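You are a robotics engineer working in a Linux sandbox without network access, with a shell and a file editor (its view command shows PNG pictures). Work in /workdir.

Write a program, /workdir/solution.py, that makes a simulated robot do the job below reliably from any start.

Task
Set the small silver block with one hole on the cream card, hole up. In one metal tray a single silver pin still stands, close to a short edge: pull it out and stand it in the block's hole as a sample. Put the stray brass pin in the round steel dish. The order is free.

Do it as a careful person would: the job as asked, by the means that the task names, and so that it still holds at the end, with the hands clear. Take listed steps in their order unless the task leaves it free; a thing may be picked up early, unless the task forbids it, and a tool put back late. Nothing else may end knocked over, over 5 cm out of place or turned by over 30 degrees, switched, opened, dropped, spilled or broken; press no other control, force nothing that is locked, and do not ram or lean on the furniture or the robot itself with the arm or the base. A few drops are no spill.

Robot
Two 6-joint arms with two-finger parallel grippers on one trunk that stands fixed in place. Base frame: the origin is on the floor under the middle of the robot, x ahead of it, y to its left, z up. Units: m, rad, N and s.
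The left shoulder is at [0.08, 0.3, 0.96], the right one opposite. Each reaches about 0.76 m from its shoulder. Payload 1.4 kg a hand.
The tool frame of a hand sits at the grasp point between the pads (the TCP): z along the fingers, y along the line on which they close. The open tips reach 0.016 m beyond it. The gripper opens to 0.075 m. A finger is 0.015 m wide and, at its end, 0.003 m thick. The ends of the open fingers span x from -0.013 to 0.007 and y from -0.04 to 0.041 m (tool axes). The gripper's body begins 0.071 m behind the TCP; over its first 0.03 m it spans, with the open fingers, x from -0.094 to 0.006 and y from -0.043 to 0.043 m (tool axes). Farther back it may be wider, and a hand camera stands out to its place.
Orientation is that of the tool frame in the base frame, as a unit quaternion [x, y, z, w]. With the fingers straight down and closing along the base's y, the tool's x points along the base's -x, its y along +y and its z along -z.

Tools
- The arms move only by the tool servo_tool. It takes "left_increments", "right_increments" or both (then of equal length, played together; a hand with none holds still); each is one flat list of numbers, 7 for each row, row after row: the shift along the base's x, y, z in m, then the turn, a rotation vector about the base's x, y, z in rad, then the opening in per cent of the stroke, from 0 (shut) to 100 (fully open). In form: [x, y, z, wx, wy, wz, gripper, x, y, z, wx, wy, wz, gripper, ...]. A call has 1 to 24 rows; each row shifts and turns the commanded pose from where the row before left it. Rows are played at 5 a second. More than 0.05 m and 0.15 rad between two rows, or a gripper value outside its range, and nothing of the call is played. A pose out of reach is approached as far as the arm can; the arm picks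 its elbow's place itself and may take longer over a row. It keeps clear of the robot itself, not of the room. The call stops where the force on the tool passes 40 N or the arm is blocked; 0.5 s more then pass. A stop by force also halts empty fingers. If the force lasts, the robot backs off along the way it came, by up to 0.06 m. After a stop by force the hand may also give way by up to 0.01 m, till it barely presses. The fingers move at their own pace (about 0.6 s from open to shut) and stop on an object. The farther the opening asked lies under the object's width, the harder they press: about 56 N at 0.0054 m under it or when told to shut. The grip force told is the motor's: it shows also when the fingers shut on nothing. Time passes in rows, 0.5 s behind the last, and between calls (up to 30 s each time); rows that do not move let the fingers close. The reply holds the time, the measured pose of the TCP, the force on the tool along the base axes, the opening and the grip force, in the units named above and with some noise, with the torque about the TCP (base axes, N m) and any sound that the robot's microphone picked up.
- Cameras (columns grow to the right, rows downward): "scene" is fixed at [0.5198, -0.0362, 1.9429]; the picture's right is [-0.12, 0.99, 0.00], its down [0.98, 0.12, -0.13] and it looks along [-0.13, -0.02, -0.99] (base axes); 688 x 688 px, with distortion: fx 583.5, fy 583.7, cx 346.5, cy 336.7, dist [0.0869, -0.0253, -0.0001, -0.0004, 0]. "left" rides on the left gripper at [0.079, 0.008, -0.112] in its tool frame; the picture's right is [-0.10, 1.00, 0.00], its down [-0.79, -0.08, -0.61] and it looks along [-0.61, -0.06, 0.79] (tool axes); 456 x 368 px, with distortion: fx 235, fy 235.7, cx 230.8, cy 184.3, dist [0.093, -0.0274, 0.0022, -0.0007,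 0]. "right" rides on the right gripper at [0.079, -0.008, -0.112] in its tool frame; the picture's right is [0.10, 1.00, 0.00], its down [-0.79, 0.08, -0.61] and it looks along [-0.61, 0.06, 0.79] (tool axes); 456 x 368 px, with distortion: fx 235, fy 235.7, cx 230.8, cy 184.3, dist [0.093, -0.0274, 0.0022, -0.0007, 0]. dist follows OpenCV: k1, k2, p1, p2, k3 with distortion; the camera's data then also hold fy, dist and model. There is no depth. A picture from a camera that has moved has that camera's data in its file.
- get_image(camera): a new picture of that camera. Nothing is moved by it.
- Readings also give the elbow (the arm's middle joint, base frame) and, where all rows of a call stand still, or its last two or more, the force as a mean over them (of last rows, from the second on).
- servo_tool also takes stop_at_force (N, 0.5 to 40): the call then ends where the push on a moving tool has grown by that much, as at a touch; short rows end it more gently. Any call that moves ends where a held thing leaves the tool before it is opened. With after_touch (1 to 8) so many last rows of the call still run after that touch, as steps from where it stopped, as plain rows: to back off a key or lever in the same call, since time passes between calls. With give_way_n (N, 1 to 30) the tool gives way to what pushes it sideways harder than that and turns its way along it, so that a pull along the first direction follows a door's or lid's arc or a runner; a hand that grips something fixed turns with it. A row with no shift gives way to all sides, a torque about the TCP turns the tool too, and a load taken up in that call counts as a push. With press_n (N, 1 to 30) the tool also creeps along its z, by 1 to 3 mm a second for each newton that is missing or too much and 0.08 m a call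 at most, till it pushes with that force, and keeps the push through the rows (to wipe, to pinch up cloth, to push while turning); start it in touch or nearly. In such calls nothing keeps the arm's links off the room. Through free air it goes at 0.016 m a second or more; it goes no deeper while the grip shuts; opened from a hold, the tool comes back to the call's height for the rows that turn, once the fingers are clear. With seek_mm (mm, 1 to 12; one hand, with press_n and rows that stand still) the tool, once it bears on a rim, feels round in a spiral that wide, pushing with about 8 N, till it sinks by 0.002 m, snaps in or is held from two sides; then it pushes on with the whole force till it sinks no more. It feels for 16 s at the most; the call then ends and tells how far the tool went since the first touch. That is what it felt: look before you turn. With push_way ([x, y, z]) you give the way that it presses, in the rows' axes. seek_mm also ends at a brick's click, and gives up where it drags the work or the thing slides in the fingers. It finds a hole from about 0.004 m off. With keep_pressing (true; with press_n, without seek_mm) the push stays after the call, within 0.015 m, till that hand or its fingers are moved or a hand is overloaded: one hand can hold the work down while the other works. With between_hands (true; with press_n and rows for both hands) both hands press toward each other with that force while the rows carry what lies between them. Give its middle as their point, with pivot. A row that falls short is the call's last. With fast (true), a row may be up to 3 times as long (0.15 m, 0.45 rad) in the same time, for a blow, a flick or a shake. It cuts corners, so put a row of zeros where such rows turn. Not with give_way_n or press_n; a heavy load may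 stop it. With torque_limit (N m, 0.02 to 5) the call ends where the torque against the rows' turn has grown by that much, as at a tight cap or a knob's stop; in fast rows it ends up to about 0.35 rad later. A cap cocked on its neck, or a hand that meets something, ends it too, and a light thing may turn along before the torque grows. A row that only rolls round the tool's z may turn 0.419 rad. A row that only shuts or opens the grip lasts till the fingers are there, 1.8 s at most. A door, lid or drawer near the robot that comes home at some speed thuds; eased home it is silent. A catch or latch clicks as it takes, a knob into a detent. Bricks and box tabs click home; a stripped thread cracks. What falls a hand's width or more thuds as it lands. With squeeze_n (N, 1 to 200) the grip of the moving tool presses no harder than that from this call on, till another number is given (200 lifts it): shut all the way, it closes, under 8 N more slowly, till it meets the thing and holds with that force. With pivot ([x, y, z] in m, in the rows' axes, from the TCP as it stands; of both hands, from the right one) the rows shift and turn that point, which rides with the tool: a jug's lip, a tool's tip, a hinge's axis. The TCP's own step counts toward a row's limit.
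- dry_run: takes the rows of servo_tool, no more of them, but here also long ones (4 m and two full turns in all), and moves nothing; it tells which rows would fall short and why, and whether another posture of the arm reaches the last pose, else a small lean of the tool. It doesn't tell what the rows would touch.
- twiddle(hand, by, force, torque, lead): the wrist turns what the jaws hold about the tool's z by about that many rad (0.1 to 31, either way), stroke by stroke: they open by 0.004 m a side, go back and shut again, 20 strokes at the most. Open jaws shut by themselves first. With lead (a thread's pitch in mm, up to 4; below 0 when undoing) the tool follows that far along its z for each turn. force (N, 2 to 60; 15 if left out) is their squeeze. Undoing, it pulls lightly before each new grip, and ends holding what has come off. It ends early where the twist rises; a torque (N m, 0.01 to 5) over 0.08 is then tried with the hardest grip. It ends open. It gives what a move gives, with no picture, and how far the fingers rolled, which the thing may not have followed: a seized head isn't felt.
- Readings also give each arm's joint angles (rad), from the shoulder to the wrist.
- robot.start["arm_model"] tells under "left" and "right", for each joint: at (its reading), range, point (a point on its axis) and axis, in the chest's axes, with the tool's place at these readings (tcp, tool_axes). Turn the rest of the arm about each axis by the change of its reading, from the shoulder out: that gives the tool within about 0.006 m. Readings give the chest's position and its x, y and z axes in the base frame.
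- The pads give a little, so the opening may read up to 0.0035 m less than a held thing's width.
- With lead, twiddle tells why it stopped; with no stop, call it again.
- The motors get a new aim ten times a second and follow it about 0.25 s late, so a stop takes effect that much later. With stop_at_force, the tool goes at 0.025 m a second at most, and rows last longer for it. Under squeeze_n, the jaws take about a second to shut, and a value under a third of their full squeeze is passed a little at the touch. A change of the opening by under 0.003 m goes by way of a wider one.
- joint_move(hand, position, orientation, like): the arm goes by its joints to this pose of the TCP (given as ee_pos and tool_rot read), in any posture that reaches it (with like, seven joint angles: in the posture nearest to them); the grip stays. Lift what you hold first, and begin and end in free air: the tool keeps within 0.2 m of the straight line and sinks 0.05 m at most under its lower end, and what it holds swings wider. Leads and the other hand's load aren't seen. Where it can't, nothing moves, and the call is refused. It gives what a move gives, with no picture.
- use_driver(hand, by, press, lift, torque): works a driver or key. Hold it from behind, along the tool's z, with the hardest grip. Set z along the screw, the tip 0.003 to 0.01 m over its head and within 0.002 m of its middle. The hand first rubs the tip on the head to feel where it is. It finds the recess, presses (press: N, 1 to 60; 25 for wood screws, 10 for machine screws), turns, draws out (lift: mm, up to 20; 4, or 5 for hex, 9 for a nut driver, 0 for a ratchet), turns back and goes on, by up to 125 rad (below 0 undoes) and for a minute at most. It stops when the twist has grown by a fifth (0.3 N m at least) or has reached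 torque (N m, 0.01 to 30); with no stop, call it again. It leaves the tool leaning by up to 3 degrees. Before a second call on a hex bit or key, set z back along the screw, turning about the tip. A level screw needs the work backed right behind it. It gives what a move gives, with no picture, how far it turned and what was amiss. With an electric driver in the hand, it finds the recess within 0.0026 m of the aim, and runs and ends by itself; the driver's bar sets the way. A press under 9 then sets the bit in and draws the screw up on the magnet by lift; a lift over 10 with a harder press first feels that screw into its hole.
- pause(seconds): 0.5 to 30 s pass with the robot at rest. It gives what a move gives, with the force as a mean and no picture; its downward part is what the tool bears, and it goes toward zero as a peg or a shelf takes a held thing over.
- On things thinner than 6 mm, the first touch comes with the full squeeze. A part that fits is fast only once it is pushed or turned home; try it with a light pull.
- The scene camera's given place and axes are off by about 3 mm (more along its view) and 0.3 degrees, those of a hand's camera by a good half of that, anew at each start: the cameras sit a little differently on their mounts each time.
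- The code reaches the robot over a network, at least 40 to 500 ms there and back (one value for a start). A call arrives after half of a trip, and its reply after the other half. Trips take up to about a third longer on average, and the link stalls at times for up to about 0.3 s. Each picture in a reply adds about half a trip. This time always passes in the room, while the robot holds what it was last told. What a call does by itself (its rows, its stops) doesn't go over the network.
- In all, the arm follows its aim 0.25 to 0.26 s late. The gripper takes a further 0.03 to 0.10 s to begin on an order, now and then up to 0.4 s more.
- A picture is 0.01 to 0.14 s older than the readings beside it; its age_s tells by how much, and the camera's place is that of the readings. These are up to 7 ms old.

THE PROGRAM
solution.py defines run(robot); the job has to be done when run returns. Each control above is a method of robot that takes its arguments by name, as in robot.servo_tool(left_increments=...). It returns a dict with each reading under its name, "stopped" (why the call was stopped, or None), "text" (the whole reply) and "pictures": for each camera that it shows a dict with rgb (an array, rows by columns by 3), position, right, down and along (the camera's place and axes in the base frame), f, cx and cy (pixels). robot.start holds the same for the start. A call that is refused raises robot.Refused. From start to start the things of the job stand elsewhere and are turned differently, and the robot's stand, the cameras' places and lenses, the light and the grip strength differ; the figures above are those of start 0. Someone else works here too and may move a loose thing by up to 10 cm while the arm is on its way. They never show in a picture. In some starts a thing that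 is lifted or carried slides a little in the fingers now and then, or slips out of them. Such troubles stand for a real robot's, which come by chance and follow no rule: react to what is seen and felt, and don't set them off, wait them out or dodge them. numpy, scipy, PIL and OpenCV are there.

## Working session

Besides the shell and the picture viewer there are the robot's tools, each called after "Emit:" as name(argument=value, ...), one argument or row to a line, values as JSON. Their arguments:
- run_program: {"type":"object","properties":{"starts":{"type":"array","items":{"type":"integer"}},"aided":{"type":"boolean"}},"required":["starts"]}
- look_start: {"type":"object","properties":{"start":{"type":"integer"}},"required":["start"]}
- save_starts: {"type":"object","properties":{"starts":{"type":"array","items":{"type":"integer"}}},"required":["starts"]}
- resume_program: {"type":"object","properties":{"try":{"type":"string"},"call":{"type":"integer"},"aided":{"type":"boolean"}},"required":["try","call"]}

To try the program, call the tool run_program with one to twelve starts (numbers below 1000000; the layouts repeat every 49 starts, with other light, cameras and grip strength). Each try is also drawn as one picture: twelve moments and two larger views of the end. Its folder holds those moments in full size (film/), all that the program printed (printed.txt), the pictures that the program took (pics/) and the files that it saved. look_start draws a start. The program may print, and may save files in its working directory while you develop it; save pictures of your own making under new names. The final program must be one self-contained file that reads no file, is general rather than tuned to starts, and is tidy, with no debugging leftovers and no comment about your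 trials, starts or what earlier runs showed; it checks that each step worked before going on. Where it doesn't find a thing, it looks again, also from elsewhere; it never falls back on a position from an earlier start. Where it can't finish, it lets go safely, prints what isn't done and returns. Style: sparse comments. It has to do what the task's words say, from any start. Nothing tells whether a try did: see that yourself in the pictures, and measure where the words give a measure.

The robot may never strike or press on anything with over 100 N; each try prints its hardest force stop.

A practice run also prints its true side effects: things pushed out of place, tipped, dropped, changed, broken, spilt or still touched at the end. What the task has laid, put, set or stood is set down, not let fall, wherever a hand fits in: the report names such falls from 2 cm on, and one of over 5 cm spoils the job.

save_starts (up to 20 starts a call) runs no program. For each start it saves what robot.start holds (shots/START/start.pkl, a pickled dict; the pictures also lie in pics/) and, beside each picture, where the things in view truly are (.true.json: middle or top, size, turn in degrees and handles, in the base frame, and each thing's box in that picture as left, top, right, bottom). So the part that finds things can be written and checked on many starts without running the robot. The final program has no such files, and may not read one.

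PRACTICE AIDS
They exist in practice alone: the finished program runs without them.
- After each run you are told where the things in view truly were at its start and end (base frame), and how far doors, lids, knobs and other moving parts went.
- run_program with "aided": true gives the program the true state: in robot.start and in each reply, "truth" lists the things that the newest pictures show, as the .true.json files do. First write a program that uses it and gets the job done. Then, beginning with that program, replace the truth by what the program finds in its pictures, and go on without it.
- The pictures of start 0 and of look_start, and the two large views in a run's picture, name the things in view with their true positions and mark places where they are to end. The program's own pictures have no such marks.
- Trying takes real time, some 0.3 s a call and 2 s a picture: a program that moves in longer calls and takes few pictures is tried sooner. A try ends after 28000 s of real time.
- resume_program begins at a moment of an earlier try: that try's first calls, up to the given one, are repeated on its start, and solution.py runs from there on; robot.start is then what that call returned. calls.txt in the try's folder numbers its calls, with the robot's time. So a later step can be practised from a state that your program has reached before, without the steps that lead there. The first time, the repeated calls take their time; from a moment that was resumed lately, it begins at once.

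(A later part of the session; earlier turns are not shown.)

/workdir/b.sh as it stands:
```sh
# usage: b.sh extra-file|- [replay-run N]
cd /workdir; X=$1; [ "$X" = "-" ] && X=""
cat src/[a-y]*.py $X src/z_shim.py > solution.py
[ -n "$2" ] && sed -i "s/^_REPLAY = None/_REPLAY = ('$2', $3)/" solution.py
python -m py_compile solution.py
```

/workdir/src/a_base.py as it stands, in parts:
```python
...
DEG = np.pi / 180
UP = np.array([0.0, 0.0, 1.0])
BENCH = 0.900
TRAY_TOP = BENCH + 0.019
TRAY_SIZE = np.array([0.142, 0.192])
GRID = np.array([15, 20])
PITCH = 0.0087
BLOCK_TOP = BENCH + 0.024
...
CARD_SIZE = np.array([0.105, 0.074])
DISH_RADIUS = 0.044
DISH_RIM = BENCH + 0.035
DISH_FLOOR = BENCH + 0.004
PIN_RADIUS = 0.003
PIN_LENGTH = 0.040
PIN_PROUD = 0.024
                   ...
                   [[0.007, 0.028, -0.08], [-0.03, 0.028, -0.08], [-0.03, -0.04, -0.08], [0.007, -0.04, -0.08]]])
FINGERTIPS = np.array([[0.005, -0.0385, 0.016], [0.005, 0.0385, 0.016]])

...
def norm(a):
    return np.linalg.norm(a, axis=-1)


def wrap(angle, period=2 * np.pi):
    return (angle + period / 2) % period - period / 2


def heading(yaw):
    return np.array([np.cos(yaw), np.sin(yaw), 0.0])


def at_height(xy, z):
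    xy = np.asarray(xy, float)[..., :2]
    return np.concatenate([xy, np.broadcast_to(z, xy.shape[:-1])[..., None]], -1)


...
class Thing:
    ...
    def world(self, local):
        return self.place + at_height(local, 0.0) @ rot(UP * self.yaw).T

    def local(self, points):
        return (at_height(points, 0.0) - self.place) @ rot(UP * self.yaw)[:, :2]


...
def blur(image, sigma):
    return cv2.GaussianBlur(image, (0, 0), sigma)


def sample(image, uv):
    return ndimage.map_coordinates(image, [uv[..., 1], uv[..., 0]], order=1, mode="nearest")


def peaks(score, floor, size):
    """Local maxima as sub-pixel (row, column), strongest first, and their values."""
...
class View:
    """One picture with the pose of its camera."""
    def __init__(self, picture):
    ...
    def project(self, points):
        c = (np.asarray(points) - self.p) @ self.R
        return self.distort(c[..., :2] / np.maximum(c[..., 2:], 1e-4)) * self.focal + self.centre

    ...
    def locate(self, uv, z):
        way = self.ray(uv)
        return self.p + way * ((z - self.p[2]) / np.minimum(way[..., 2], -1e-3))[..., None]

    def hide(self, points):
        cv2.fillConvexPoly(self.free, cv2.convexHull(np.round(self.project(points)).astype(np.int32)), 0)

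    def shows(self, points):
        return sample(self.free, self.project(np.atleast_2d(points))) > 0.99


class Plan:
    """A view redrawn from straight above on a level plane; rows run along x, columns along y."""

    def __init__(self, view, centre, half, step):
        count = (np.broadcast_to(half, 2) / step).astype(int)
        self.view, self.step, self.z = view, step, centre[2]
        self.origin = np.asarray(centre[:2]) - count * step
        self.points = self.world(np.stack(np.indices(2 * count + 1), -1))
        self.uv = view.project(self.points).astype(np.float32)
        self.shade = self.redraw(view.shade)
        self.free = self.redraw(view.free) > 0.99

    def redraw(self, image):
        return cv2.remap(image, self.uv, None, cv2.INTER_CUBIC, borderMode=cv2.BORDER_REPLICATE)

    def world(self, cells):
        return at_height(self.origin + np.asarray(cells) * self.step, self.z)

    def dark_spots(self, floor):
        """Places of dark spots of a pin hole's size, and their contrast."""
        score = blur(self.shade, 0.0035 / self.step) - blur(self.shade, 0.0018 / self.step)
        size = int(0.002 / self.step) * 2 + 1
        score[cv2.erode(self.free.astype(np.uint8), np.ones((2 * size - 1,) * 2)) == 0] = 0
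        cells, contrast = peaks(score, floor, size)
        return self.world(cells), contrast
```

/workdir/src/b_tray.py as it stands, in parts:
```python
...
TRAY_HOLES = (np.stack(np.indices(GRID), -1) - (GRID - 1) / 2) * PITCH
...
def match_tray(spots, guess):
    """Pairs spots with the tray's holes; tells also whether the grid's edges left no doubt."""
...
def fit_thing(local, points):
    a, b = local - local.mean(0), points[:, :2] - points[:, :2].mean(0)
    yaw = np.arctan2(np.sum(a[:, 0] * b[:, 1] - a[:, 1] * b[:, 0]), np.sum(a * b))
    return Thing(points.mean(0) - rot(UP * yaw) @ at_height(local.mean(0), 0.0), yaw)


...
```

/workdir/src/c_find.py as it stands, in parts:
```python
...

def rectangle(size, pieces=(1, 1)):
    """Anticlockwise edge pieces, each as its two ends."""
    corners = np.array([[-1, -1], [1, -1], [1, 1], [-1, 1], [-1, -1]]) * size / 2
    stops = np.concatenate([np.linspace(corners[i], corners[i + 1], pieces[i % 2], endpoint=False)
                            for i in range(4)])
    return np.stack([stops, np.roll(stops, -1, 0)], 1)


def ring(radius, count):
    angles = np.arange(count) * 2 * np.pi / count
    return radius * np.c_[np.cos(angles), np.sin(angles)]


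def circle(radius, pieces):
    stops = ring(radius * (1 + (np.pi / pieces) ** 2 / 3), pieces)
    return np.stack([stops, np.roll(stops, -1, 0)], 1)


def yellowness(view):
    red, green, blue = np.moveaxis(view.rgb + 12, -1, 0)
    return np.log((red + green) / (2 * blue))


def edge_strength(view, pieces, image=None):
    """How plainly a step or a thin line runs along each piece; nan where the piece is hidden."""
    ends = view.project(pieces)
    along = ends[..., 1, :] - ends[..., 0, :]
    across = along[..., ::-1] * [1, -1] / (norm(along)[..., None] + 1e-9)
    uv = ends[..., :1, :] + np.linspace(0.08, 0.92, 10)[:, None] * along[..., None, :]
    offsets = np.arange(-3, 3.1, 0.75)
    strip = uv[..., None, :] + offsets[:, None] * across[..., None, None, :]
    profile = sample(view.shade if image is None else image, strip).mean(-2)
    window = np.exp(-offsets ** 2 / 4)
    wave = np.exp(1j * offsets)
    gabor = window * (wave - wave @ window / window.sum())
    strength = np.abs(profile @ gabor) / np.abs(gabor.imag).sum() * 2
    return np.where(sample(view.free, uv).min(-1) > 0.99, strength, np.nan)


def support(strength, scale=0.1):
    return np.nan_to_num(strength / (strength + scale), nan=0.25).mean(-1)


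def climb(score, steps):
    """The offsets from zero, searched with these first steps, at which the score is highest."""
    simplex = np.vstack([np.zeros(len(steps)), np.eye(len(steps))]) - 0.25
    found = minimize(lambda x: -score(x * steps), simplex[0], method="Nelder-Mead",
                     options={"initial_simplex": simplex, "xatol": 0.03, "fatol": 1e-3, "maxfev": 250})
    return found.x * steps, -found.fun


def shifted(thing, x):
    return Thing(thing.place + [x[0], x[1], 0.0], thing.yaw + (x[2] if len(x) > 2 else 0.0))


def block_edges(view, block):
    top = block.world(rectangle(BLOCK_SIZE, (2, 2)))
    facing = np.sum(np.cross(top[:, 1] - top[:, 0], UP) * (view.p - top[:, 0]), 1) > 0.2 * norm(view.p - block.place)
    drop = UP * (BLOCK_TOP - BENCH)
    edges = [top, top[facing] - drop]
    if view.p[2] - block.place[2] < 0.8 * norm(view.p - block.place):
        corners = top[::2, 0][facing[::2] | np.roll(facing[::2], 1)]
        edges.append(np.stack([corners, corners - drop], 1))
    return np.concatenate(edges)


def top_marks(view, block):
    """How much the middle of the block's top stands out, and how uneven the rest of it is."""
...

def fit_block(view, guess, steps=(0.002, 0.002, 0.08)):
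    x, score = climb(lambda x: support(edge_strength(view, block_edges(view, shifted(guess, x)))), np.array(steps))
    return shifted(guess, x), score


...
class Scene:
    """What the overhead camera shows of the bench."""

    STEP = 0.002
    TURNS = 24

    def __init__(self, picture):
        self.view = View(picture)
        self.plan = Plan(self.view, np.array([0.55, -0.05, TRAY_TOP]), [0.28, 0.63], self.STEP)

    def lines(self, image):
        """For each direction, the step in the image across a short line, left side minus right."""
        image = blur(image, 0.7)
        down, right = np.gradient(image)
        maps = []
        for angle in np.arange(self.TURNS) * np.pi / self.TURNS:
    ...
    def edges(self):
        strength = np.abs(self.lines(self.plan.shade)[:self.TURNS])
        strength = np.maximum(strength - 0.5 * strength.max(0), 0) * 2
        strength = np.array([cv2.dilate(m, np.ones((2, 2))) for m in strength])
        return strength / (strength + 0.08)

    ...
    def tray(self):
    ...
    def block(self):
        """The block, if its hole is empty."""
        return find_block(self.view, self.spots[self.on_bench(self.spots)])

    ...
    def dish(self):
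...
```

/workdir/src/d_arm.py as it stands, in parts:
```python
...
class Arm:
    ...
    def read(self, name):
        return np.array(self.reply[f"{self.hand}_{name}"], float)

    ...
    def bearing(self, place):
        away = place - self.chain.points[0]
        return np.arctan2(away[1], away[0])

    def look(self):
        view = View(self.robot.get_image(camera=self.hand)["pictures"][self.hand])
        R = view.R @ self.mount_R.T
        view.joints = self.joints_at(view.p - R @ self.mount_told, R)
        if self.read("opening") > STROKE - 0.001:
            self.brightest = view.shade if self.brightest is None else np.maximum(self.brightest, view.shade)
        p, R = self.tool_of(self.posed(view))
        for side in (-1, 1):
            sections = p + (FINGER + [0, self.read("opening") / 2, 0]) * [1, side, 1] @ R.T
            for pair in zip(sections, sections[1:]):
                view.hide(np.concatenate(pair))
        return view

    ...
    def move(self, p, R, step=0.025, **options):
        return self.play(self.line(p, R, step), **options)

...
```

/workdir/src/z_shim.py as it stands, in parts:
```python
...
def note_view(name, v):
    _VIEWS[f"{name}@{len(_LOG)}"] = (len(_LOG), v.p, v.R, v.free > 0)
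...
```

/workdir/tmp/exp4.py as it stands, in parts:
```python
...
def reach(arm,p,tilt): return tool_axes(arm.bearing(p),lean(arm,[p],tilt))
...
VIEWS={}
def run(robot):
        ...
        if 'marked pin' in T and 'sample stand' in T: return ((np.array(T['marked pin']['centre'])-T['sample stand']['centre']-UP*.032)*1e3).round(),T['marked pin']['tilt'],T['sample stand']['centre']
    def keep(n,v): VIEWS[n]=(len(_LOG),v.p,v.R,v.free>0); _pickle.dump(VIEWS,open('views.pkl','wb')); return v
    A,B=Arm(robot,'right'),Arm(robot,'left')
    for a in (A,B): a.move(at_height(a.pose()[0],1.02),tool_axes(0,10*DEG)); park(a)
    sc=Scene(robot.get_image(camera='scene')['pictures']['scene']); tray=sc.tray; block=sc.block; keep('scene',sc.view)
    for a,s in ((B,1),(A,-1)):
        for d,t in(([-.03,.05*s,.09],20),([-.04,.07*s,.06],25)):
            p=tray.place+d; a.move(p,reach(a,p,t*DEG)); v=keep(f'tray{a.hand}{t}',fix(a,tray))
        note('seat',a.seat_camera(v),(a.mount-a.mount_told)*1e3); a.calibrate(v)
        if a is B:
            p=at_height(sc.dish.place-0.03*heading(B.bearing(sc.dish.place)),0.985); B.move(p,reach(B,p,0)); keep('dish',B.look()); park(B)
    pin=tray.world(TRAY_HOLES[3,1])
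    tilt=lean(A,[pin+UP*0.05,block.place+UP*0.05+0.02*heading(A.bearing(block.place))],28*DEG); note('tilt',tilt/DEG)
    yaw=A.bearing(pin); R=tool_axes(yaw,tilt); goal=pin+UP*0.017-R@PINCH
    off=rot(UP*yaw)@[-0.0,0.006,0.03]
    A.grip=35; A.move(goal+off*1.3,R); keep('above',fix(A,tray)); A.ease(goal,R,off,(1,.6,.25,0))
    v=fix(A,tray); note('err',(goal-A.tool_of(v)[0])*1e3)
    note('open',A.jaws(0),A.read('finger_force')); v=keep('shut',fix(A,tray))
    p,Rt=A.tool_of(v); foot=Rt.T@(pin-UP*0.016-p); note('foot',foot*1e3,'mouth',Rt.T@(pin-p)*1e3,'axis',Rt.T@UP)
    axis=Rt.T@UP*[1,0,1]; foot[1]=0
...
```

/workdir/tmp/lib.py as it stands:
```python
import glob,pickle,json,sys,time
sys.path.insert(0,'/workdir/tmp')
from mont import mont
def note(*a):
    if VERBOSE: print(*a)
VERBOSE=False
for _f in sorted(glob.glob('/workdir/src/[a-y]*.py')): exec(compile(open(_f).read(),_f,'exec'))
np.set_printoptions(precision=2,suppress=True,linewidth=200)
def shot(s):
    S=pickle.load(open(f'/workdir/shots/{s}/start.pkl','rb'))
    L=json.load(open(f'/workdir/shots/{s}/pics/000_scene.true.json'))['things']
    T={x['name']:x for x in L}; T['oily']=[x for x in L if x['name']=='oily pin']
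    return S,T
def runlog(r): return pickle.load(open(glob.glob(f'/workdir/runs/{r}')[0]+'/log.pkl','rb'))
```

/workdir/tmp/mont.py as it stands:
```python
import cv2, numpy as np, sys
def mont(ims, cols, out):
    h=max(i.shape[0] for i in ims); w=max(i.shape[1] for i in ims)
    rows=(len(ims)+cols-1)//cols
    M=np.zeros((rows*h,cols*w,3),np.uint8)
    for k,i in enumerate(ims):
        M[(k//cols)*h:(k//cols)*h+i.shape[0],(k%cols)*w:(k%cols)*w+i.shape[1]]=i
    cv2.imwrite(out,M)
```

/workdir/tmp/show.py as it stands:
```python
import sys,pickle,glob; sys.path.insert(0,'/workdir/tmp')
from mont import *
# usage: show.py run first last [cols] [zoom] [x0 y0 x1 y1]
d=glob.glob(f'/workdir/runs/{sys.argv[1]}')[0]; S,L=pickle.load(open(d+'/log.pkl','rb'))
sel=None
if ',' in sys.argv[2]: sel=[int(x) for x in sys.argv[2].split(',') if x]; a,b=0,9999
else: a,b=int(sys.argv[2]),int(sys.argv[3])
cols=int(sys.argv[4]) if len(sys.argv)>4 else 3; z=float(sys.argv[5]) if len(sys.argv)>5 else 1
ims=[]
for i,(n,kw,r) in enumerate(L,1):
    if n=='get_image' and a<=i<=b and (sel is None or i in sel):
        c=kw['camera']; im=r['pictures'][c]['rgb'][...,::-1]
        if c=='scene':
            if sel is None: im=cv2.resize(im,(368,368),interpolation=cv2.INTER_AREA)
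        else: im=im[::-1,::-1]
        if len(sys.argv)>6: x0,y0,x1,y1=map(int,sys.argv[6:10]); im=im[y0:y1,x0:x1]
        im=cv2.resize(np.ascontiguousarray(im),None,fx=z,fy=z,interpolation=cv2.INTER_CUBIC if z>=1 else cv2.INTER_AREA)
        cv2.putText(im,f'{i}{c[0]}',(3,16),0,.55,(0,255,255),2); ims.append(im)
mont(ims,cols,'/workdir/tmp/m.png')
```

View /workdir/tmp/m.png

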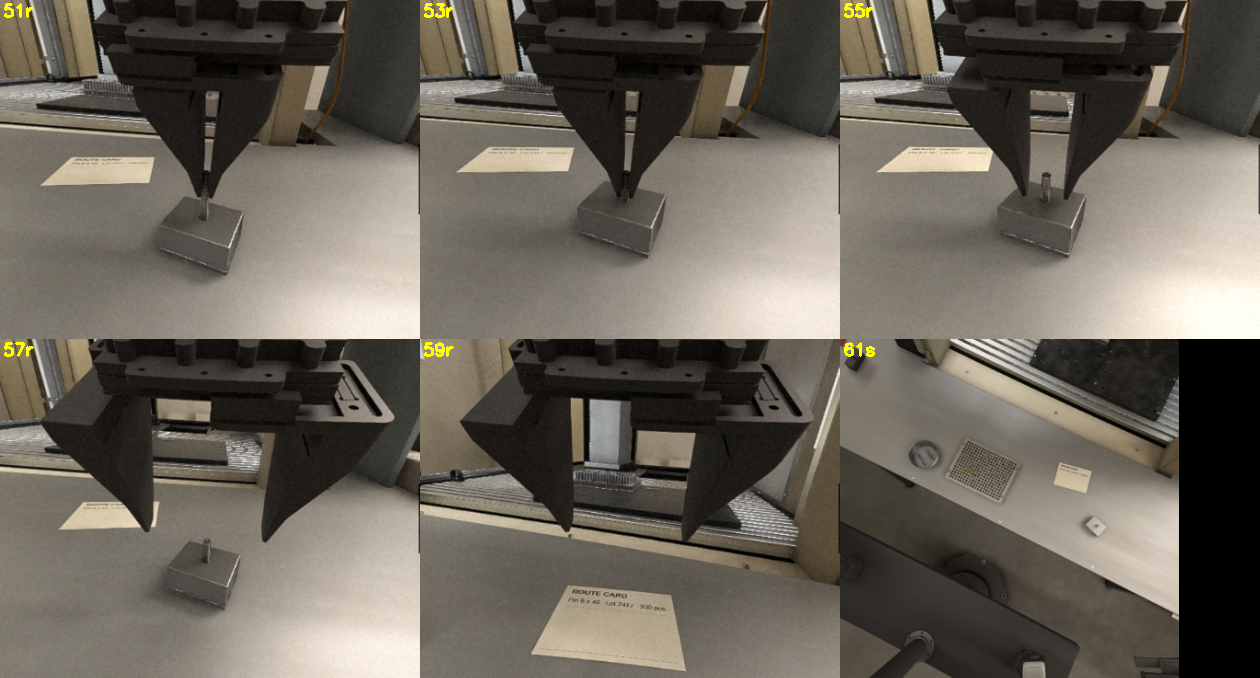

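```bash
cd /workdir; python tmp/show.py 011_start2 7,9,11,15,17,19 0 3 0.92; cat > tmp/exp6.py <<'E'
E
python - <<'E'
s=open('/workdir/tmp/exp4.py').read()
a=s.index("    pin=tray.world(TRAY_HOLES[3,1])")
s=s[:a]+'''    p=at_height(block.place-0.03*heading(A.bearing(block.place)),0.985); A.move(p,reach(A,p,.3)); keep('block',A.look())
'''
s=s.replace("VIEWS[n]=(len(_LOG),v.p,v.R,v.free>0); _pickle.dump(VIEWS,open('views.pkl','wb'))","note_view(n,v)")
open('/workdir/tmp/exp6.py','w').write(s)
E
sed -i 's/-0.0385, 0.016\], \[0.005, 0.0385/-0.039, 0.016], [0.005, 0.039/' src/a_base.py; sed -i '/note("  dish?"/d;/note("  card?"/d' src/c_find.py; sh b.sh tmp/exp6.py
```

```text
(no output)
```

View /workdir/tmp/m.png

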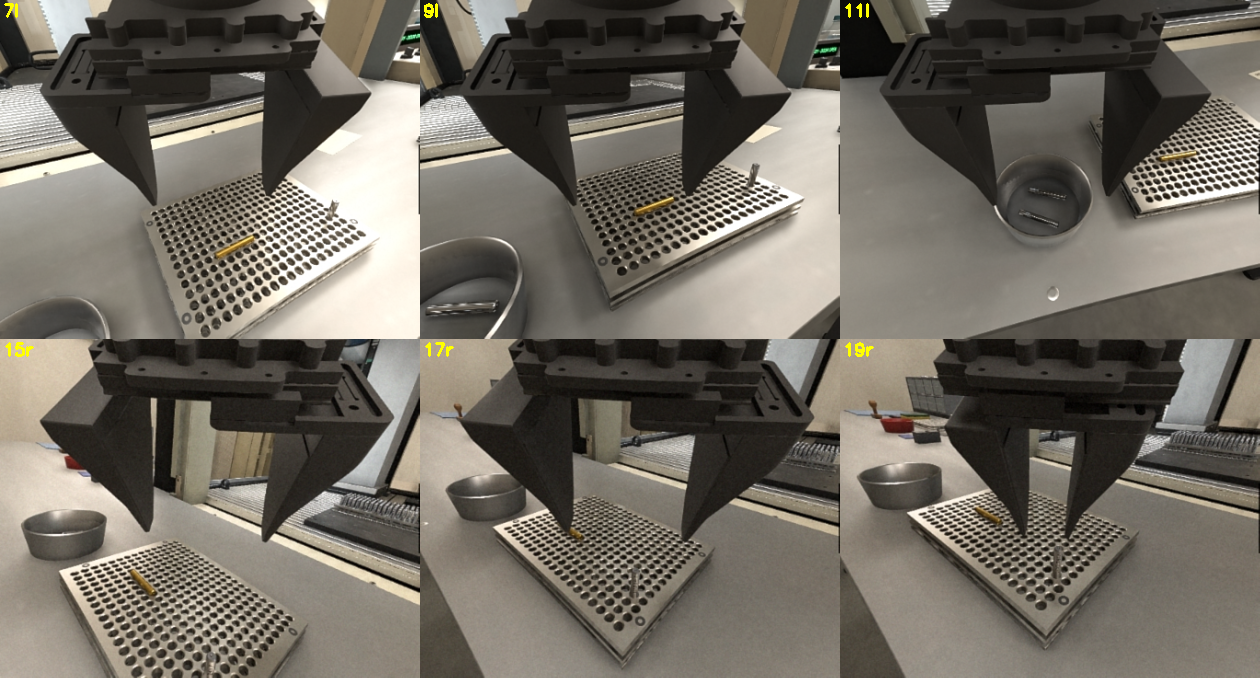

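Emit:
run_program(
  starts=[5,13,22,30,36,39],
  aided=true,
)

```text
start 5: the program ran to its end; ended at 41 s after 20 calls; force stops 0; side effects: none; picture: runs/012_start5/film.png
truly, at the start (base frame, m): sample stand middle [0.512, -0.411, 0.912], turned 118.0 degrees; route card middle [0.707, -0.266, 0.9], turned -54.0 degrees; sample stand hole top [0.512, -0.411, 0.904], turned 118.0 degrees; brass pin middle [0.58, 0.023, 0.922], turned 0.0 degrees; steel dish middle [0.616, 0.254, 0.918], turned 154.0 degrees; oily pin middle [0.61, 0.241, 0.907], turned -113.0 degrees; oily pin middle [0.623, 0.268, 0.907], turned -119.0 degrees; outfeed pin tray middle [0.6, -0.007, 0.909], turned -90.0 degrees
truly, at the end (base frame, m): sample stand middle [0.512, -0.411, 0.912], turned 118.0 degrees; route card middle [0.707, -0.266, 0.9], turned -54.0 degrees; sample stand hole top [0.512, -0.411, 0.904], turned 118.0 degrees; brass pin middle [0.58, 0.023, 0.922], turned 0.0 degrees; steel dish middle [0.616, 0.254, 0.918], turned 154.0 degrees; start button middle [0.745, -0.662, 0.962], slid to -0.0 (shut 0.0, open 0.004); orange switch cable middle [0.863, -0.454, 1.069]; focus button middle [0.745, -0.72, 0.962], slid to -0.0 (shut 0.0, open 0.004); outfeed pin tray middle [0.6, -0.007, 0.909], turned -90.0 degrees
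truly, parts that move: start button slides from 0 (shut) to 4 (open) mm: -0 at the start, -0 to -0 on the way, -0 at the end; focus button slides from 0 (shut) to 4 (open) mm: -0 at the start, -0 to -0 on the way, -0 at the end

start 13: the program ran to its end; ended at 34 s after 18 calls; force stops 0; side effects: none; picture: runs/012_start13/film.png
truly, at the start (base frame, m): sample stand middle [0.53, -0.149, 0.912], turned 30.0 degrees; route card middle [0.436, -0.159, 0.9], turned 2.0 degrees; sample stand hole top [0.53, -0.149, 0.904], turned 30.0 degrees; brass pin middle [0.53, 0.039, 0.922], turned 0.0 degrees; steel dish middle [0.659, 0.254, 0.918], turned -163.0 degrees; oily pin middle [0.655, 0.268, 0.907], turned -76.0 degrees; oily pin middle [0.663, 0.241, 0.907], turned -70.0 degrees; outfeed pin tray middle [0.55, 0.009, 0.909], turned -90.0 degrees
truly, at the end (base frame, m): sample stand middle [0.53, -0.149, 0.912], turned 30.0 degrees; route card middle [0.436, -0.159, 0.9], turned 2.0 degrees; marked pin middle [0.515, -0.065, 0.923], turned -131.0 degrees; sample stand hole top [0.53, -0.149, 0.904], turned 30.0 degrees; brass pin middle [0.53, 0.039, 0.922], turned 0.0 degrees; steel dish middle [0.659, 0.254, 0.918], turned -163.0 degrees; outfeed pin tray middle [0.55, 0.009, 0.909], turned -90.0 degrees; oily pin middle [0.663, 0.241, 0.907], turned -70.0 degrees

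start 22: the program ran to its end; ended at 33 s after 19 calls; force stops 0; side effects: none; picture: runs/012_start22/film.png
truly, at the start (base frame, m): sample stand middle [0.536, -0.191, 0.912], turned -24.0 degrees; route card middle [0.428, -0.148, 0.9], turned 118.0 degrees; marked pin middle [0.466, -0.004, 0.923], turned -131.0 degrees; sample stand hole top [0.536, -0.191, 0.904], turned -24.0 degrees; brass pin middle [0.481, 0.1, 0.922], turned 0.0 degrees; steel dish middle [0.51, 0.272, 0.918], turned 171.0 degrees; oily pin middle [0.508, 0.258, 0.907], turned -96.0 degrees; oily pin middle [0.512, 0.287, 0.907], turned -102.0 degrees; outfeed pin tray middle [0.501, 0.07, 0.909], turned -90.0 degrees
truly, at the end (base frame, m): sample stand middle [0.536, -0.191, 0.912], turned -24.0 degrees; route card middle [0.428, -0.148, 0.9], turned 118.0 degrees; marked pin middle [0.466, -0.004, 0.923], turned -131.0 degrees; sample stand hole top [0.536, -0.191, 0.904], turned -24.0 degrees; brass pin middle [0.481, 0.1, 0.922], turned 0.0 degrees; steel dish middle [0.51, 0.272, 0.918], turned 171.0 degrees; outfeed pin tray middle [0.501, 0.07, 0.909], turned -90.0 degrees; oily pin middle [0.512, 0.287, 0.907], turned -102.0 degrees; oily pin middle [0.508, 0.258, 0.907], turned -96.0 degrees

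start 30: the program ran to its end; ended at 35 s after 19 calls; force stops 0; side effects: none; picture: runs/012_start30/film.png
truly, at the start (base frame, m): sample stand middle [0.581, -0.446, 0.912], turned 53.0 degrees; route card middle [0.632, -0.335, 0.9], turned 23.0 degrees; marked pin middle [0.515, -0.16, 0.923], turned -131.0 degrees; sample stand hole top [0.581, -0.446, 0.904], turned 53.0 degrees; brass pin middle [0.53, -0.056, 0.922], turned 0.0 degrees; steel dish middle [0.424, 0.147, 0.918], turned 4.0 degrees; oily pin middle [0.423, 0.161, 0.907], turned 97.0 degrees; oily pin middle [0.425, 0.132, 0.907], turned 91.0 degrees; vee block middle [0.69, 0.444, 0.914], turned -90.0 degrees; aluminium tag middle [0.675, 0.544, 0.901], turned -93.0 degrees
truly, at the end (base frame, m): sample stand middle [0.581, -0.446, 0.912], turned 53.0 degrees; route card middle [0.632, -0.335, 0.9], turned 23.0 degrees; marked pin middle [0.515, -0.16, 0.923], turned -131.0 degrees; sample stand hole top [0.581, -0.446, 0.904], turned 53.0 degrees; brass pin middle [0.53, -0.056, 0.922], turned 0.0 degrees; steel dish middle [0.424, 0.147, 0.918], turned 4.0 degrees; orange switch cable middle [0.813, -0.554, 1.069]; start button middle [0.695, -0.762, 0.962], slid to -0.0 (shut 0.0, open 0.004); outfeed pin tray middle [0.55, -0.086, 0.909], turned -90.0 degrees; oily pin middle [0.423, 0.161, 0.907], turned 97.0 degrees
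truly, parts that move: start button slides from 0 (shut) to 4 (open) mm: -0 at the start, -0 to -0 on the way, -0 at the end

start 36: the program ran to its end; ended at 35 s after 19 calls; force stops 0; side effects: none; picture: runs/012_start36/film.png
truly, at the start (base frame, m): sample stand middle [0.505, -0.431, 0.912], turned -42.0 degrees; route card middle [0.543, -0.191, 0.9], turned 85.0 degrees; marked pin middle [0.515, -0.093, 0.923], turned -131.0 degrees; sample stand hole top [0.505, -0.431, 0.904], turned -42.0 degrees; brass pin middle [0.53, 0.011, 0.922], turned 0.0 degrees; steel dish middle [0.587, 0.183, 0.918], turned 50.0 degrees; oily pin middle [0.576, 0.192, 0.907], turned 143.0 degrees; oily pin middle [0.599, 0.173, 0.907], turned 137.0 degrees; outfeed pin tray middle [0.55, -0.019, 0.909], turned -90.0 degrees; vee block middle [0.69, 0.511, 0.914], turned -90.0 degrees
truly, at the end (base frame, m): sample stand middle [0.505, -0.431, 0.912], turned -42.0 degrees; route card middle [0.543, -0.191, 0.9], turned 85.0 degrees; marked pin middle [0.515, -0.093, 0.923], turned -131.0 degrees; sample stand hole top [0.505, -0.431, 0.904], turned -42.0 degrees; brass pin middle [0.53, 0.011, 0.922], turned 0.0 degrees; steel dish middle [0.587, 0.183, 0.918], turned 50.0 degrees; orange switch cable middle [0.813, -0.504, 1.069]; focus button middle [0.695, -0.77, 0.962], slid to -0.0 (shut 0.0, open 0.004); outfeed pin tray middle [0.55, -0.019, 0.909], turned -90.0 degrees
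truly, parts that move: focus button slides from 0 (shut) to 4 (open) mm: -0 at the start, -0 to -0 on the way, -0 at the end

start 39: the program ran to its end; ended at 34 s after 20 calls; force stops 0; side effects: none; picture: runs/012_start39/film.png
truly, at the start (base frame, m): sample stand middle [0.659, -0.314, 0.912], turned -23.0 degrees; route card middle [0.683, -0.192, 0.9], turned 84.0 degrees; marked pin middle [0.565, -0.086, 0.923], turned -131.0 degrees; sample stand hole top [0.659, -0.314, 0.904], turned -23.0 degrees; brass pin middle [0.58, 0.018, 0.922], turned 0.0 degrees; steel dish middle [0.547, 0.164, 0.918], turned 35.0 degrees; oily pin middle [0.539, 0.175, 0.907], turned 128.0 degrees; oily pin middle [0.556, 0.152, 0.907], turned 122.0 degrees; outfeed pin tray middle [0.6, -0.012, 0.909], turned -90.0 degrees
truly, at the end (base frame, m): sample stand middle [0.659, -0.314, 0.912], turned -23.0 degrees; route card middle [0.683, -0.192, 0.9], turned 84.0 degrees; marked pin middle [0.565, -0.086, 0.923], turned -131.0 degrees; sample stand hole top [0.659, -0.314, 0.904], turned -23.0 degrees; brass pin middle [0.58, 0.018, 0.922], turned 0.0 degrees; steel dish middle [0.547, 0.164, 0.918], turned 35.0 degrees; outfeed pin tray middle [0.6, -0.012, 0.909], turned -90.0 degrees; orange switch cable middle [0.863, -0.554, 1.069]
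```

```bash
cd /workdir; grep -h "seat\|real" runs/012_*/notes.txt; grep -h "fix\|no tray" runs/012_*/notes.txt | awk '{print $3,$4}' | tr '\n' ' '; cat >> tmp/lib.py <<'E'
def views(r):
    d=glob.glob(f'/workdir/runs/{r}')[0]; S,L=pickle.load(open(d+'/log.pkl','rb')); V={}
    for k,(n,p,R,free) in pickle.load(open(d+'/views2.pkl','rb')).items():
        v=View(L[n-1][2]['pictures'][L[n-1][1]['camera']]); v.p,v.R,v.free=p,R,free.astype(np.float32); v.n=n; v.truth=L[n-1][2].get('truth'); V[k]=v; V[k.split('@')[0]]=v
    return S,V
def u8(x): return np.ascontiguousarray(np.clip(x,0,255).astype(np.uint8)[...,::-1]) if x.ndim==3 else np.dstack([np.clip(x,0,255).astype(np.uint8)]*3)
E
cat > tmp/d1.py <<'E'
from lib import *
ims=[];i2=[]
for d in sorted(glob.glob('/workdir/runs/012_*')):
    r=d.split('/')[-1]; S,V=views(r); sc=Scene(runlog(r)[1][V['scene'].n-1][2]['pictures']['scene']); v=V['dish']
    x,score=climb(lambda x: support(edge_strength(v,shifted(sc.dish,x).world(circle(DISH_RADIUS,32)))),np.array([.002,.002])); print(r,x*1e3,score)
    c=at_height(sc.dish.place[:2]+x,DISH_FLOOR+0.003)
    for vv,cc,L in((v,c,ims),(sc.view,at_height(sc.dish.place,c[2]),i2)):
        P=Plan(vv,cc,0.052,0.0005); im=u8(P.redraw(vv.rgb))
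        for q in ring(0.036,24): cv2.circle(im,tuple((q/.0005+104).astype(int).tolist()),1,(0,255,0))
        L.append(im)
mont(ims+i2,6,'/workdir/tmp/m.png')
E
cd tmp; python d1.py
```

```text
[9] seat True [-1.82 -0.82 -0.66]
[16] seat True [-3.06  0.04  1.97]
[18] real time 23.43 cpu 1.31
[9] seat True [ 0.1665 -0.1548  0.5753]
[17] seat True [-0.3439  0.6182  1.1338]
[19] real time 23.05 cpu 1.1985
[10] seat True [-0.9349  1.0947 -1.0686]
[17] seat True [-4.89  0.33  3.01]
[19] real time 26.46 cpu 1.31
[10] seat True [ 0.78 -1.1   2.83]
[17] seat True [-2.14  0.92  3.55]
[19] real time 26.94 cpu 1.34
[10] seat True [-2.03 -0.93  1.98]
[18] seat True [-0.43 -1.05  3.71]
[20] real time 26.19 cpu 1.42
[10] seat True [-1.28  1.07  1.89]
[18] seat True [-3.62 -1.33  3.14]
[20] real time 29.43 cpu 1.45
280 True 245 True 284 True 255 True 263 True 239 True 285 True 265 True 290 True 270 True 278 True 244 True 291 True 258 True 281 True 240 True 272 True 271 True 279 True 247 True 282 True 260 True 254 True 262 True 012_start13 [ 7.69 -0.98] 0.7376280596067231
012_start22 [1.   1.36] 0.6662166405752974
012_start30 [-3.46  2.39] 0.5566194837146171
012_start36 [-3.57  1.15] 0.746606575675459
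012_start39 [1.45 1.71] 0.7092010977851868
012_start5 [-3.21 -1.16] 0.6804325970500195
```

View /workdir/tmp/m.png

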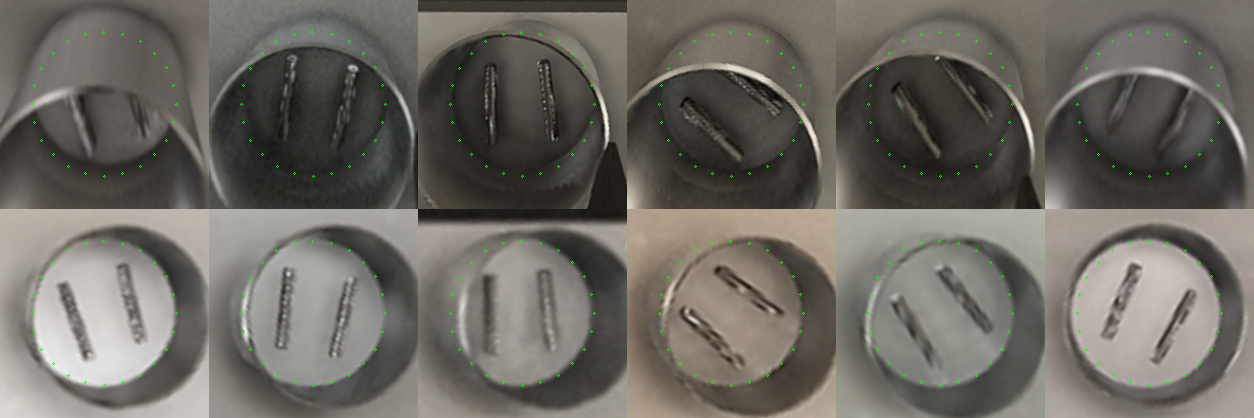

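```bash
cd /workdir; cp -r src tmp/src_v1; python - <<'E'
s=open('src/a_base.py').read()
s=s.replace("FINGERTIPS = np.array([[0.005, -0.039, 0.016], [0.005, 0.039, 0.016]])","FINGERTIPS = np.array([[0.0055, -0.0396, 0.016], [0.0055, 0.0396, 0.016]])")
s=s.replace("DISH_RIM =","DISH_FLOOR_RADIUS = 0.036\nDISH_RIM =")
s=s.replace('''    def hide(self, points):
        cv2.fillConvexPoly(self.free, cv2.convexHull(np.round(self.project(points)).astype(np.int32)), 0)
''','''    def without(self, points):
        """The view with what these points span left out."""
        view = copy.copy(self)
        view.free = self.free.copy()
        points = np.reshape(points, (-1, 3))
        points = points[(points - self.p) @ self.R[:, 2] > 0.01]
        if len(points):
            cv2.fillConvexPoly(view.free, cv2.convexHull(np.round(self.project(points)).astype(np.int32)), 0)
        return view
''')
s=s.replace('''    def local(self, points):''','''    def box(self, size):
        top = self.world(np.array([[-1, -1], [1, -1], [1, 1], [-1, 1]]) * size / 2)
        return np.concatenate([top, at_height(top, BENCH)])

    def local(self, points):''')
s=s.replace('''    def __init__(self, view, centre, half, step):
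        count = (np.broadcast_to(half, 2) / step).astype(int)
        self.view, self.step, self.z = view, step, centre[2]
''','''    def __init__(self, view, area, z, step):
        centre, half = area
        count = (np.broadcast_to(half, 2) / step).astype(int)
        self.view, self.step, self.z = view, step, z
''')
open('src/a_base.py','w').write(s)
s=open('src/d_arm.py').read()
s=s.replace("view.hide(np.concatenate(pair))","view = view.without(pair)")
open('src/d_arm.py','w').write(s)
s=open('src/b_tray.py').read()
s=s.rstrip()+'''


def find_tray(view, area):
    spots = Plan(view, area, TRAY_TOP, 0.001).dark_spots(0.03)[0]
    spots = spots[cKDTree(spots).query_ball_point(spots, 2.5 * PITCH, return_length=True) >= 7]
    pairs = cKDTree(spots).query_pairs(1.15 * PITCH, output_type="ndarray")
    links = spots[pairs[:, 0]] - spots[pairs[:, 1]]
    yaw = np.angle(np.sum(np.exp(4j * np.arctan2(links[:, 1], links[:, 0])))) / 4
    matches = [match_tray(spots, Thing(np.zeros(3), yaw + turn)) for turn in (0, np.pi / 2)]
    matches = [m for m in matches if m and m[2] and len(m[0]) > 170]
    return fit_thing(*max(matches, key=lambda m: len(m[0]))[:2]) if matches else None


def oddness(view, tray):
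    """For each hole, how much the space above it differs from that above its neighbours."""
    holes = tray.world(TRAY_HOLES)
    side = np.cross(holes - view.p, UP)
    side /= norm(side)[..., None]
    height, across = np.mgrid[0.001:PIN_PROUD:14j, -0.0025:0.0025:5j].reshape(2, -1, 1)
    body = holes[:, :, None] + height * UP + across * side[:, :, None]
    behind = view.locate(view.project(body), TRAY_TOP)
    free = view.free * (cv2.dilate(yellowness(view), np.ones((5, 5))) < 0.7)
    image = np.where(free > 0, view.shade, np.nan)
    seen, odd = sample(image, view.project(body)), []
    for step in ((1, 0), (-1, 0), (0, 1), (0, -1), (1, 1), (1, -1), (-1, 1), (-1, -1)):
        change = sample(image, view.project(behind + tray.world(PITCH * np.array(step)) - tray.place)) - seen
        count = np.isfinite(change).sum(-1)
        odd.append(np.where(count > 45, np.nansum(np.minimum(np.abs(change), 0.5), -1) / (count + 1e-9), np.nan))
    return np.fmin.reduce(odd)


def find_standing_pin(sights):
    """The hole in which a pin stands, in the tray's own axes, from views with the tray's place in each."""
    odd = np.array([oddness(view, tray) for view, tray in sights])
    odd = np.nan_to_num(odd - np.nanmedian(odd, (1, 2), keepdims=True), nan=0.02)
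    score = np.sqrt(np.maximum(odd, 0)).mean(0) ** 2
    note("  pin?", np.unravel_index(np.argmax(score), GRID), np.sort(score.ravel())[-4:], odd.reshape(len(odd), -1)[:, np.argmax(score)])
    return TRAY_HOLES.reshape(-1, 2)[np.argmax(score)] if score.max() > 0.06 else None


'''
open('src/b_tray.py','w').write(s)

s=open('src/c_find.py').read()
a=s.index("def yellowness"); b=s.index("def edge_strength"); y=s[a:b]; s=s[:a]+s[b:]
t=open('src/a_base.py').read(); t=t.replace("class Plan:",y+"class Plan:"); open('src/a_base.py','w').write(t)
a=s.index("def block_edges")
s=s[:a]+'''def fit_outline(view, guess, edges, turn=0.06, image=None):
    """The pose near the guess at which a thing's edges lie best on the picture's, and how well they do."""
    x, score = climb(lambda x: support(edge_strength(view, edges(shifted(guess, x)), image)),
                     np.array([0.002, 0.002, turn] if turn else [0.002, 0.002]))
    return shifted(guess, x), score


def line_steps(image):
    """For each direction of a half turn, the step across a short line: left side minus right."""
    down, right = np.gradient(blur(image, 0.7))
    x, y = np.mgrid[-6:7, -6:7]
    maps = []
    for angle in np.arange(TURNS) * np.pi / TURNS:
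        c, s = np.cos(angle), np.sin(angle)
        kernel = np.exp(-(y * c - x * s) ** 2 / 0.8) * (np.hypot(x, y) < 6.2)
        maps.append(3 * cv2.filter2D((c * right - s * down).astype(np.float32), -1, kernel / kernel.sum()))
    return np.array(maps)


def edge_maps(plan):
    strength = np.abs(line_steps(plan.shade))
    strength = np.array([cv2.dilate(m, np.ones((2, 2))) for m in np.maximum(2 * strength - strength.max(0), 0)])
    return strength / (strength + 0.08)


def search(plan, maps, pieces, turns, count):
    """The likeliest poses of an outline."""
    maps = np.where(plan.free, maps, np.float32(0.2))
    scores = np.zeros((turns, *plan.free.shape), np.float32)
    for turn, score in enumerate(scores):
        for a, b in Thing(np.zeros(3), turn * np.pi / TURNS).world(pieces)[..., :2]:
            way = round(np.arctan2(*(b - a)[::-1]) / np.pi * TURNS) % len(maps)
            score += np.roll(maps[way], -np.round((a + b) / 2 / plan.step).astype(int), (0, 1))
    cells = peaks(scores.max(0), 0.21 * len(pieces), 5)[0][:count]
    yaws = scores.argmax(0)[tuple(np.round(cells).astype(int).T)] * np.pi / TURNS
    return [Thing(*found) for found in zip(plan.world(cells), yaws)]


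def best_of(candidates):
    return max(candidates, key=lambda pair: pair[0], default=(0, None))[1]


# ---------------------------------------------------------------- the loose things

'''+s[a:s.index("def fit_block")]+'''def find_empty_block(view, area):
    found = []
    for hole in Plan(view, area, BLOCK_TOP, 0.001).dark_spots(0.05)[0]:
        mark, rough = top_marks(view, Thing(hole))
        if mark > 0.3 + 8 * rough:
            turned = [Thing(hole, yaw) for yaw in np.arange(0, 180, 2) * DEG]
            found += [(support(edge_strength(view, block_edges(view, block))), block) for block in turned]
    return best_of(pair for pair in found if pair[0] > 0.38)


def find_card(view, area):
    tint = view.shade + yellowness(view)
    plan = Plan(view, area, BENCH, 0.002)
    steps = line_steps(plan.redraw(tint))
    steps = np.maximum(np.concatenate([steps, -steps]), 0)
    outline, found = rectangle(CARD_SIZE, (4, 3)), []
    for guess in search(plan, steps / (steps + 0.1), outline, TURNS, 4):
        card, score = fit_outline(view, guess, lambda card: card.world(outline), image=tint)
        inner, outer = (card.world(rectangle(CARD_SIZE + grow, (4, 3)).mean(1)) for grow in (-0.008, 0.008))
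        seen = view.shows(inner) & view.shows(outer)
        brighter = sample(tint, view.project(inner)) > sample(tint, view.project(outer)) + 0.05
        if score > 0.42 and seen.sum() >= 6 and brighter[seen].mean() > 0.7:
            found.append((score, card))
    return best_of(found)


def find_dish(view, area):
    plan, found = Plan(view, area, DISH_RIM, 0.002), []
    for guess in search(plan, edge_maps(plan), circle(DISH_RADIUS, 16), 1, 6):
        dish, score = fit_outline(view, guess, lambda dish: dish.world(circle(DISH_RADIUS, 24)), turn=0)
        inner, outer = (np.log(np.median([sample(colour, view.project(dish.world(ring(radius, 24)))) + 12
                                          for colour in np.moveaxis(view.rgb, -1, 0)], 1)) for radius in (0.03, 0.062))
        if score > 0.45 and np.ptp(inner - outer) < 0.3:
            found.append((score, dish))
    return best_of(found)


def find_brass(view, area, z):
    """The brass pin, taken to lie with its axis at this height."""
    plan, found = Plan(view, area, z, 0.001 if np.max(area[1]) > 0.15 else 0.0005), []
    if not plan.free.any():
        return None
    tint = blur(plan.redraw(yellowness(view)), 0.0008 / plan.step)
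    tint = (tint - np.median(tint[plan.free])) * plan.free
    redness = plan.redraw(np.log((view.rgb[..., 0] + 12) / (view.rgb[..., 1] + 12)))
    redness -= np.median(redness)
    labels, _ = ndimage.label(tint > 0.25)
    for label, box in enumerate(ndimage.find_objects(labels), 1):
        patch = tint[box] * (labels[box] == label)
        core = patch > 0.45 * np.percentile(patch[patch > 0], 90)
        points = plan.points[box][core]
        if len(points) * plan.step ** 2 < 6e-5:
            continue
        axis = np.linalg.svd(points - points.mean(0), full_matrices=False)[2][0]
        pin = Thing(points.mean(0), np.arctan2(axis[1], axis[0]))
        low, high = np.percentile(pin.local(points), [1, 99], axis=0)
        length, width = high - low
        strength = patch[core].mean()
        if 0.022 < length < 0.056 and width < 0.022 and redness[box][core].mean() < 0.55 * strength:
            found.append((strength, Thing(pin.world([(low[0] + high[0]) / 2, 0]), pin.yaw)))
    return best_of(found)


def bar_scores(plan, usable):
    """For each turn and place, how much a lying pin's outline there stands out from even ground."""
    ground = ndimage.median_filter(plan.shade, footprint=np.indices((21, 21)).sum(0) % 4 == 0)
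    busy = np.abs(plan.shade - ground) + 1.5 * np.hypot(*np.gradient(blur(plan.shade, 0.7)))
    busy = np.where(usable, busy / (busy + 0.12), 0.25).astype(np.float32)
    x, y = np.mgrid[-30:31, -30:31] * plan.step
    scores = []
    for angle in np.arange(TURNS) * np.pi / TURNS:
        along, across = np.abs(x * np.cos(angle) + y * np.sin(angle)), np.abs(y * np.cos(angle) - x * np.sin(angle))
        gap = np.maximum(along - PIN_LENGTH / 2, across - PIN_RADIUS)
        inside, beside = gap < 0.0003, (gap > 0.002) & (gap < 0.0065)
        scores.append(cv2.filter2D(busy, -1, inside / inside.sum() - beside / beside.sum()))
    return np.array(scores)


def find_lying_pins(plan, usable, floor):
    """Steel pins that lie on even ground, the plainest first."""
    scores, pins = bar_scores(plan, usable), []
    for cell, score in zip(*peaks(scores.max(0) * usable, floor, 7)):
        by_turn = scores[:, round(cell[0]), round(cell[1])]
        weight = np.maximum(by_turn - 0.7 * score, 0)
        pin = Thing(plan.world(cell), np.angle(weight @ np.exp(2j * np.pi * np.arange(TURNS) / TURNS)) / 2)
        if not any((np.abs(other.local(pin.place)) < [0.026, 0.006]).all() for other in pins):
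            pins.append(pin)
            note("  lying", pin.place, pin.yaw / DEG, score)
    return pins


def pins_in_dish(view, dish):
    plan = Plan(view, (dish.place, 0.05), DISH_FLOOR + PIN_RADIUS, 0.001)
    through_mouth = norm(view.locate(plan.uv, DISH_RIM) - dish.place) < DISH_RADIUS - 0.004
    return find_lying_pins(plan, through_mouth & (norm(dish.local(plan.points)) < DISH_FLOOR_RADIUS - 0.003), 0.2)


'''
s=s.replace("def rectangle(","TURNS = 24\n\n\ndef rectangle(",1)
open('src/c_find.py','w').write(s)
E
cat > tmp/s2.py <<'E'
import lib
from lib import *
ss=[int(a) for a in sys.argv[1:]] or range(60); lib.VERBOSE=len(ss)<4
E={}
for s in ss:
    S,T=shot(s); t0=time.time(); v=View(S['pictures']['scene']); out=[]
    T['tray']={'centre':np.array(T['brass pin']['centre'])+[.02,-.03,0],'yaw':0}; T['brass pin']['yaw']=90
    e0=np.zeros(2); tray=find_tray(v,([.55,0],[.28,.45])); area=(tray.place-[.045,.05,0],[.235,.55]); w=v.without(tray.box(TRAY_SIZE))
    F=dict(tray=tray,block=find_empty_block(w,area),card=find_card(w,area),dish=find_dish(w,area),brass=find_brass(v,area,TRAY_TOP+.003))
    for a,n in(('tray','tray'),('block','sample stand'),('card','route card'),('dish','steel dish'),('brass','brass pin')):
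        o=F[a]
        if o is None: out.append(a+' NONE'); continue
        e=(o.place-T[n]['centre'])[:2]*1e3-e0; y=0 if a=='dish' else wrap(o.yaw/DEG-T[n]['yaw'],180)
        if a=='tray': e0=e
        if (norm(e)>6 and a!='tray') or norm(e)>15 or abs(y)>4: out.append(f'{a} {e} {y:.0f}')
        else: E.setdefault(a,[]).append([*e,y])
    P=pins_in_dish(v,F['dish'])
    if len(P)!=2: out.append(f'oily {len(P)}')
    for t in T['oily'] if P else []:
        o=min(P,key=lambda o:norm((o.place-t['centre'])[:2]*1e3-e0)); e=(o.place-t['centre'])[:2]*1e3-e0; y=wrap(o.yaw/DEG-t['yaw']-90,180)
        if norm(e)>6 or abs(y)>6: out.append(f'oily {e} {y:.0f}')
        else: E.setdefault('oily',[]).append([*e,y])
    if out: print(s,out)
print(time.time()-t0)
for a in E: print(a,len(E[a]),np.sqrt(np.mean(np.square(E[a]),0)))
E
cat > tmp/d2.py <<'E'
import lib
from lib import *
lib.VERBOSE=True; np.set_printoptions(precision=3,legacy='1.25')
for d in sorted(glob.glob('/workdir/runs/012_*')):
    r=d.split('/')[-1]; S,V=views(r); tray=find_tray(V['scene'],([.55,0],[.28,.45])); print(r)
    for ks in(['left20','left25','right20','right25'],['right20','right25']):
        find_standing_pin([(V['tray'+k],tray) for k in ks])
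    print('  brass',[(tray.local(b.place)*1e3,round(b.yaw/DEG)) for b in [find_brass(V['tray'+k],(tray.place,.12),.922) for k in ['left20','left25']] if b])
    b0=find_empty_block(V['scene'].without(tray.box(TRAY_SIZE)),(tray.place-[.045,.05,0],[.235,.55])); b=find_empty_block(V['block'].without(tray.box(TRAY_SIZE)),(b0.place,.13)); print('  block',(b.place-b0.place)*1e3,(b.yaw-b0.yaw)/DEG)
E
cd tmp; python d2.py & timeout 550 python s2.py > s2.out; wait; cat s2.out
```

```text
012_start13
  pin? (3, 1) [0.091 0.092 0.096 0.196] [0.213 0.191 0.155 0.228]
  pin? (3, 1) [0.11  0.111 0.119 0.19 ] [0.155 0.228]
  brass [(array([-19.275,  28.994]), -89), (array([-18.882,  29.299]), -89)]
  block [-1.012 -0.121  0.   ] 0.0
012_start22
  pin? (3, 1) [0.061 0.064 0.066 0.22 ] [0.223 0.255 0.228 0.177]
  pin? (3, 1) [0.07  0.111 0.116 0.202] [0.228 0.177]
  brass [(array([-19.575,  30.337]), -89), (array([-18.871,  29.352]), -89)]
  block [-1.358 -0.754  0.   ] 2.0000000000000027
012_start30
  pin? (3, 1) [0.044 0.056 0.064 0.179] [0.217 0.169 0.158 0.174]
  pin? (3, 1) [0.053 0.114 0.136 0.166] [0.158 0.174]
  brass [(array([-19.532,  29.031]), -90), (array([-18.763,  28.977]), -87)]
  block [ 0.653 -0.336  0.   ] 0.0
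012_start36
  pin? (3, 1) [0.05  0.069 0.085 0.194] [0.219 0.226 0.162 0.174]
  pin? (3, 1) [0.086 0.091 0.1   0.168] [0.162 0.174]
  brass [(array([-19.227,  28.967]), -89), (array([-18.982,  29.201]), -89)]
  block [-3.106 -0.511  0.   ] 2.0000000000000027
012_start39
  pin? (3, 1) [0.073 0.078 0.086 0.176] [0.197 0.166 0.152 0.194]
  pin? (1, 19) [0.11  0.151 0.172 0.198] [0.187 0.209]
  brass [(array([-19.032,  29.469]), -89), (array([-18.501,  29.078]), -87)]
  block [-3.064  0.317  0.   ] 2.0000000000000027
012_start5
  pin? (3, 1) [0.057 0.068 0.079 0.158] [0.218 0.254 0.02  0.23 ]
  pin? (5, 2) [0.074 0.091 0.096 0.107] [0.091 0.124]
  brass [(array([-19.081,  29.283]), -89), (array([-18.603,  29.444]), -87)]
  block [-4.016 -1.59   0.   ] 0.0
8 ['oily 3']
16 ['oily 3']
17 ['oily 3']
20 ['oily [ 4.68 -6.18] -3']
21 ['oily 3']
26 ['brass NONE']
34 ['oily 3']
40 ['oily [ 4.56 -2.08] -30']
41 ['oily 3']
44 ['oily 3']
48 ['oily 3']
56 ['oily 3']
57 ['oily 3', 'oily [0.89 0.58] 6']
0.6587619781494141
tray 60 [4.21 4.52 0.17]
block 60 [1.06 1.25 0.84]
card 60 [0.9  0.96 0.3 ]
dish 60 [0.99 1.17 0.  ]
brass 59 [0.84 0.33 0.66]
oily 117 [0.91 1.27 1.39]
```

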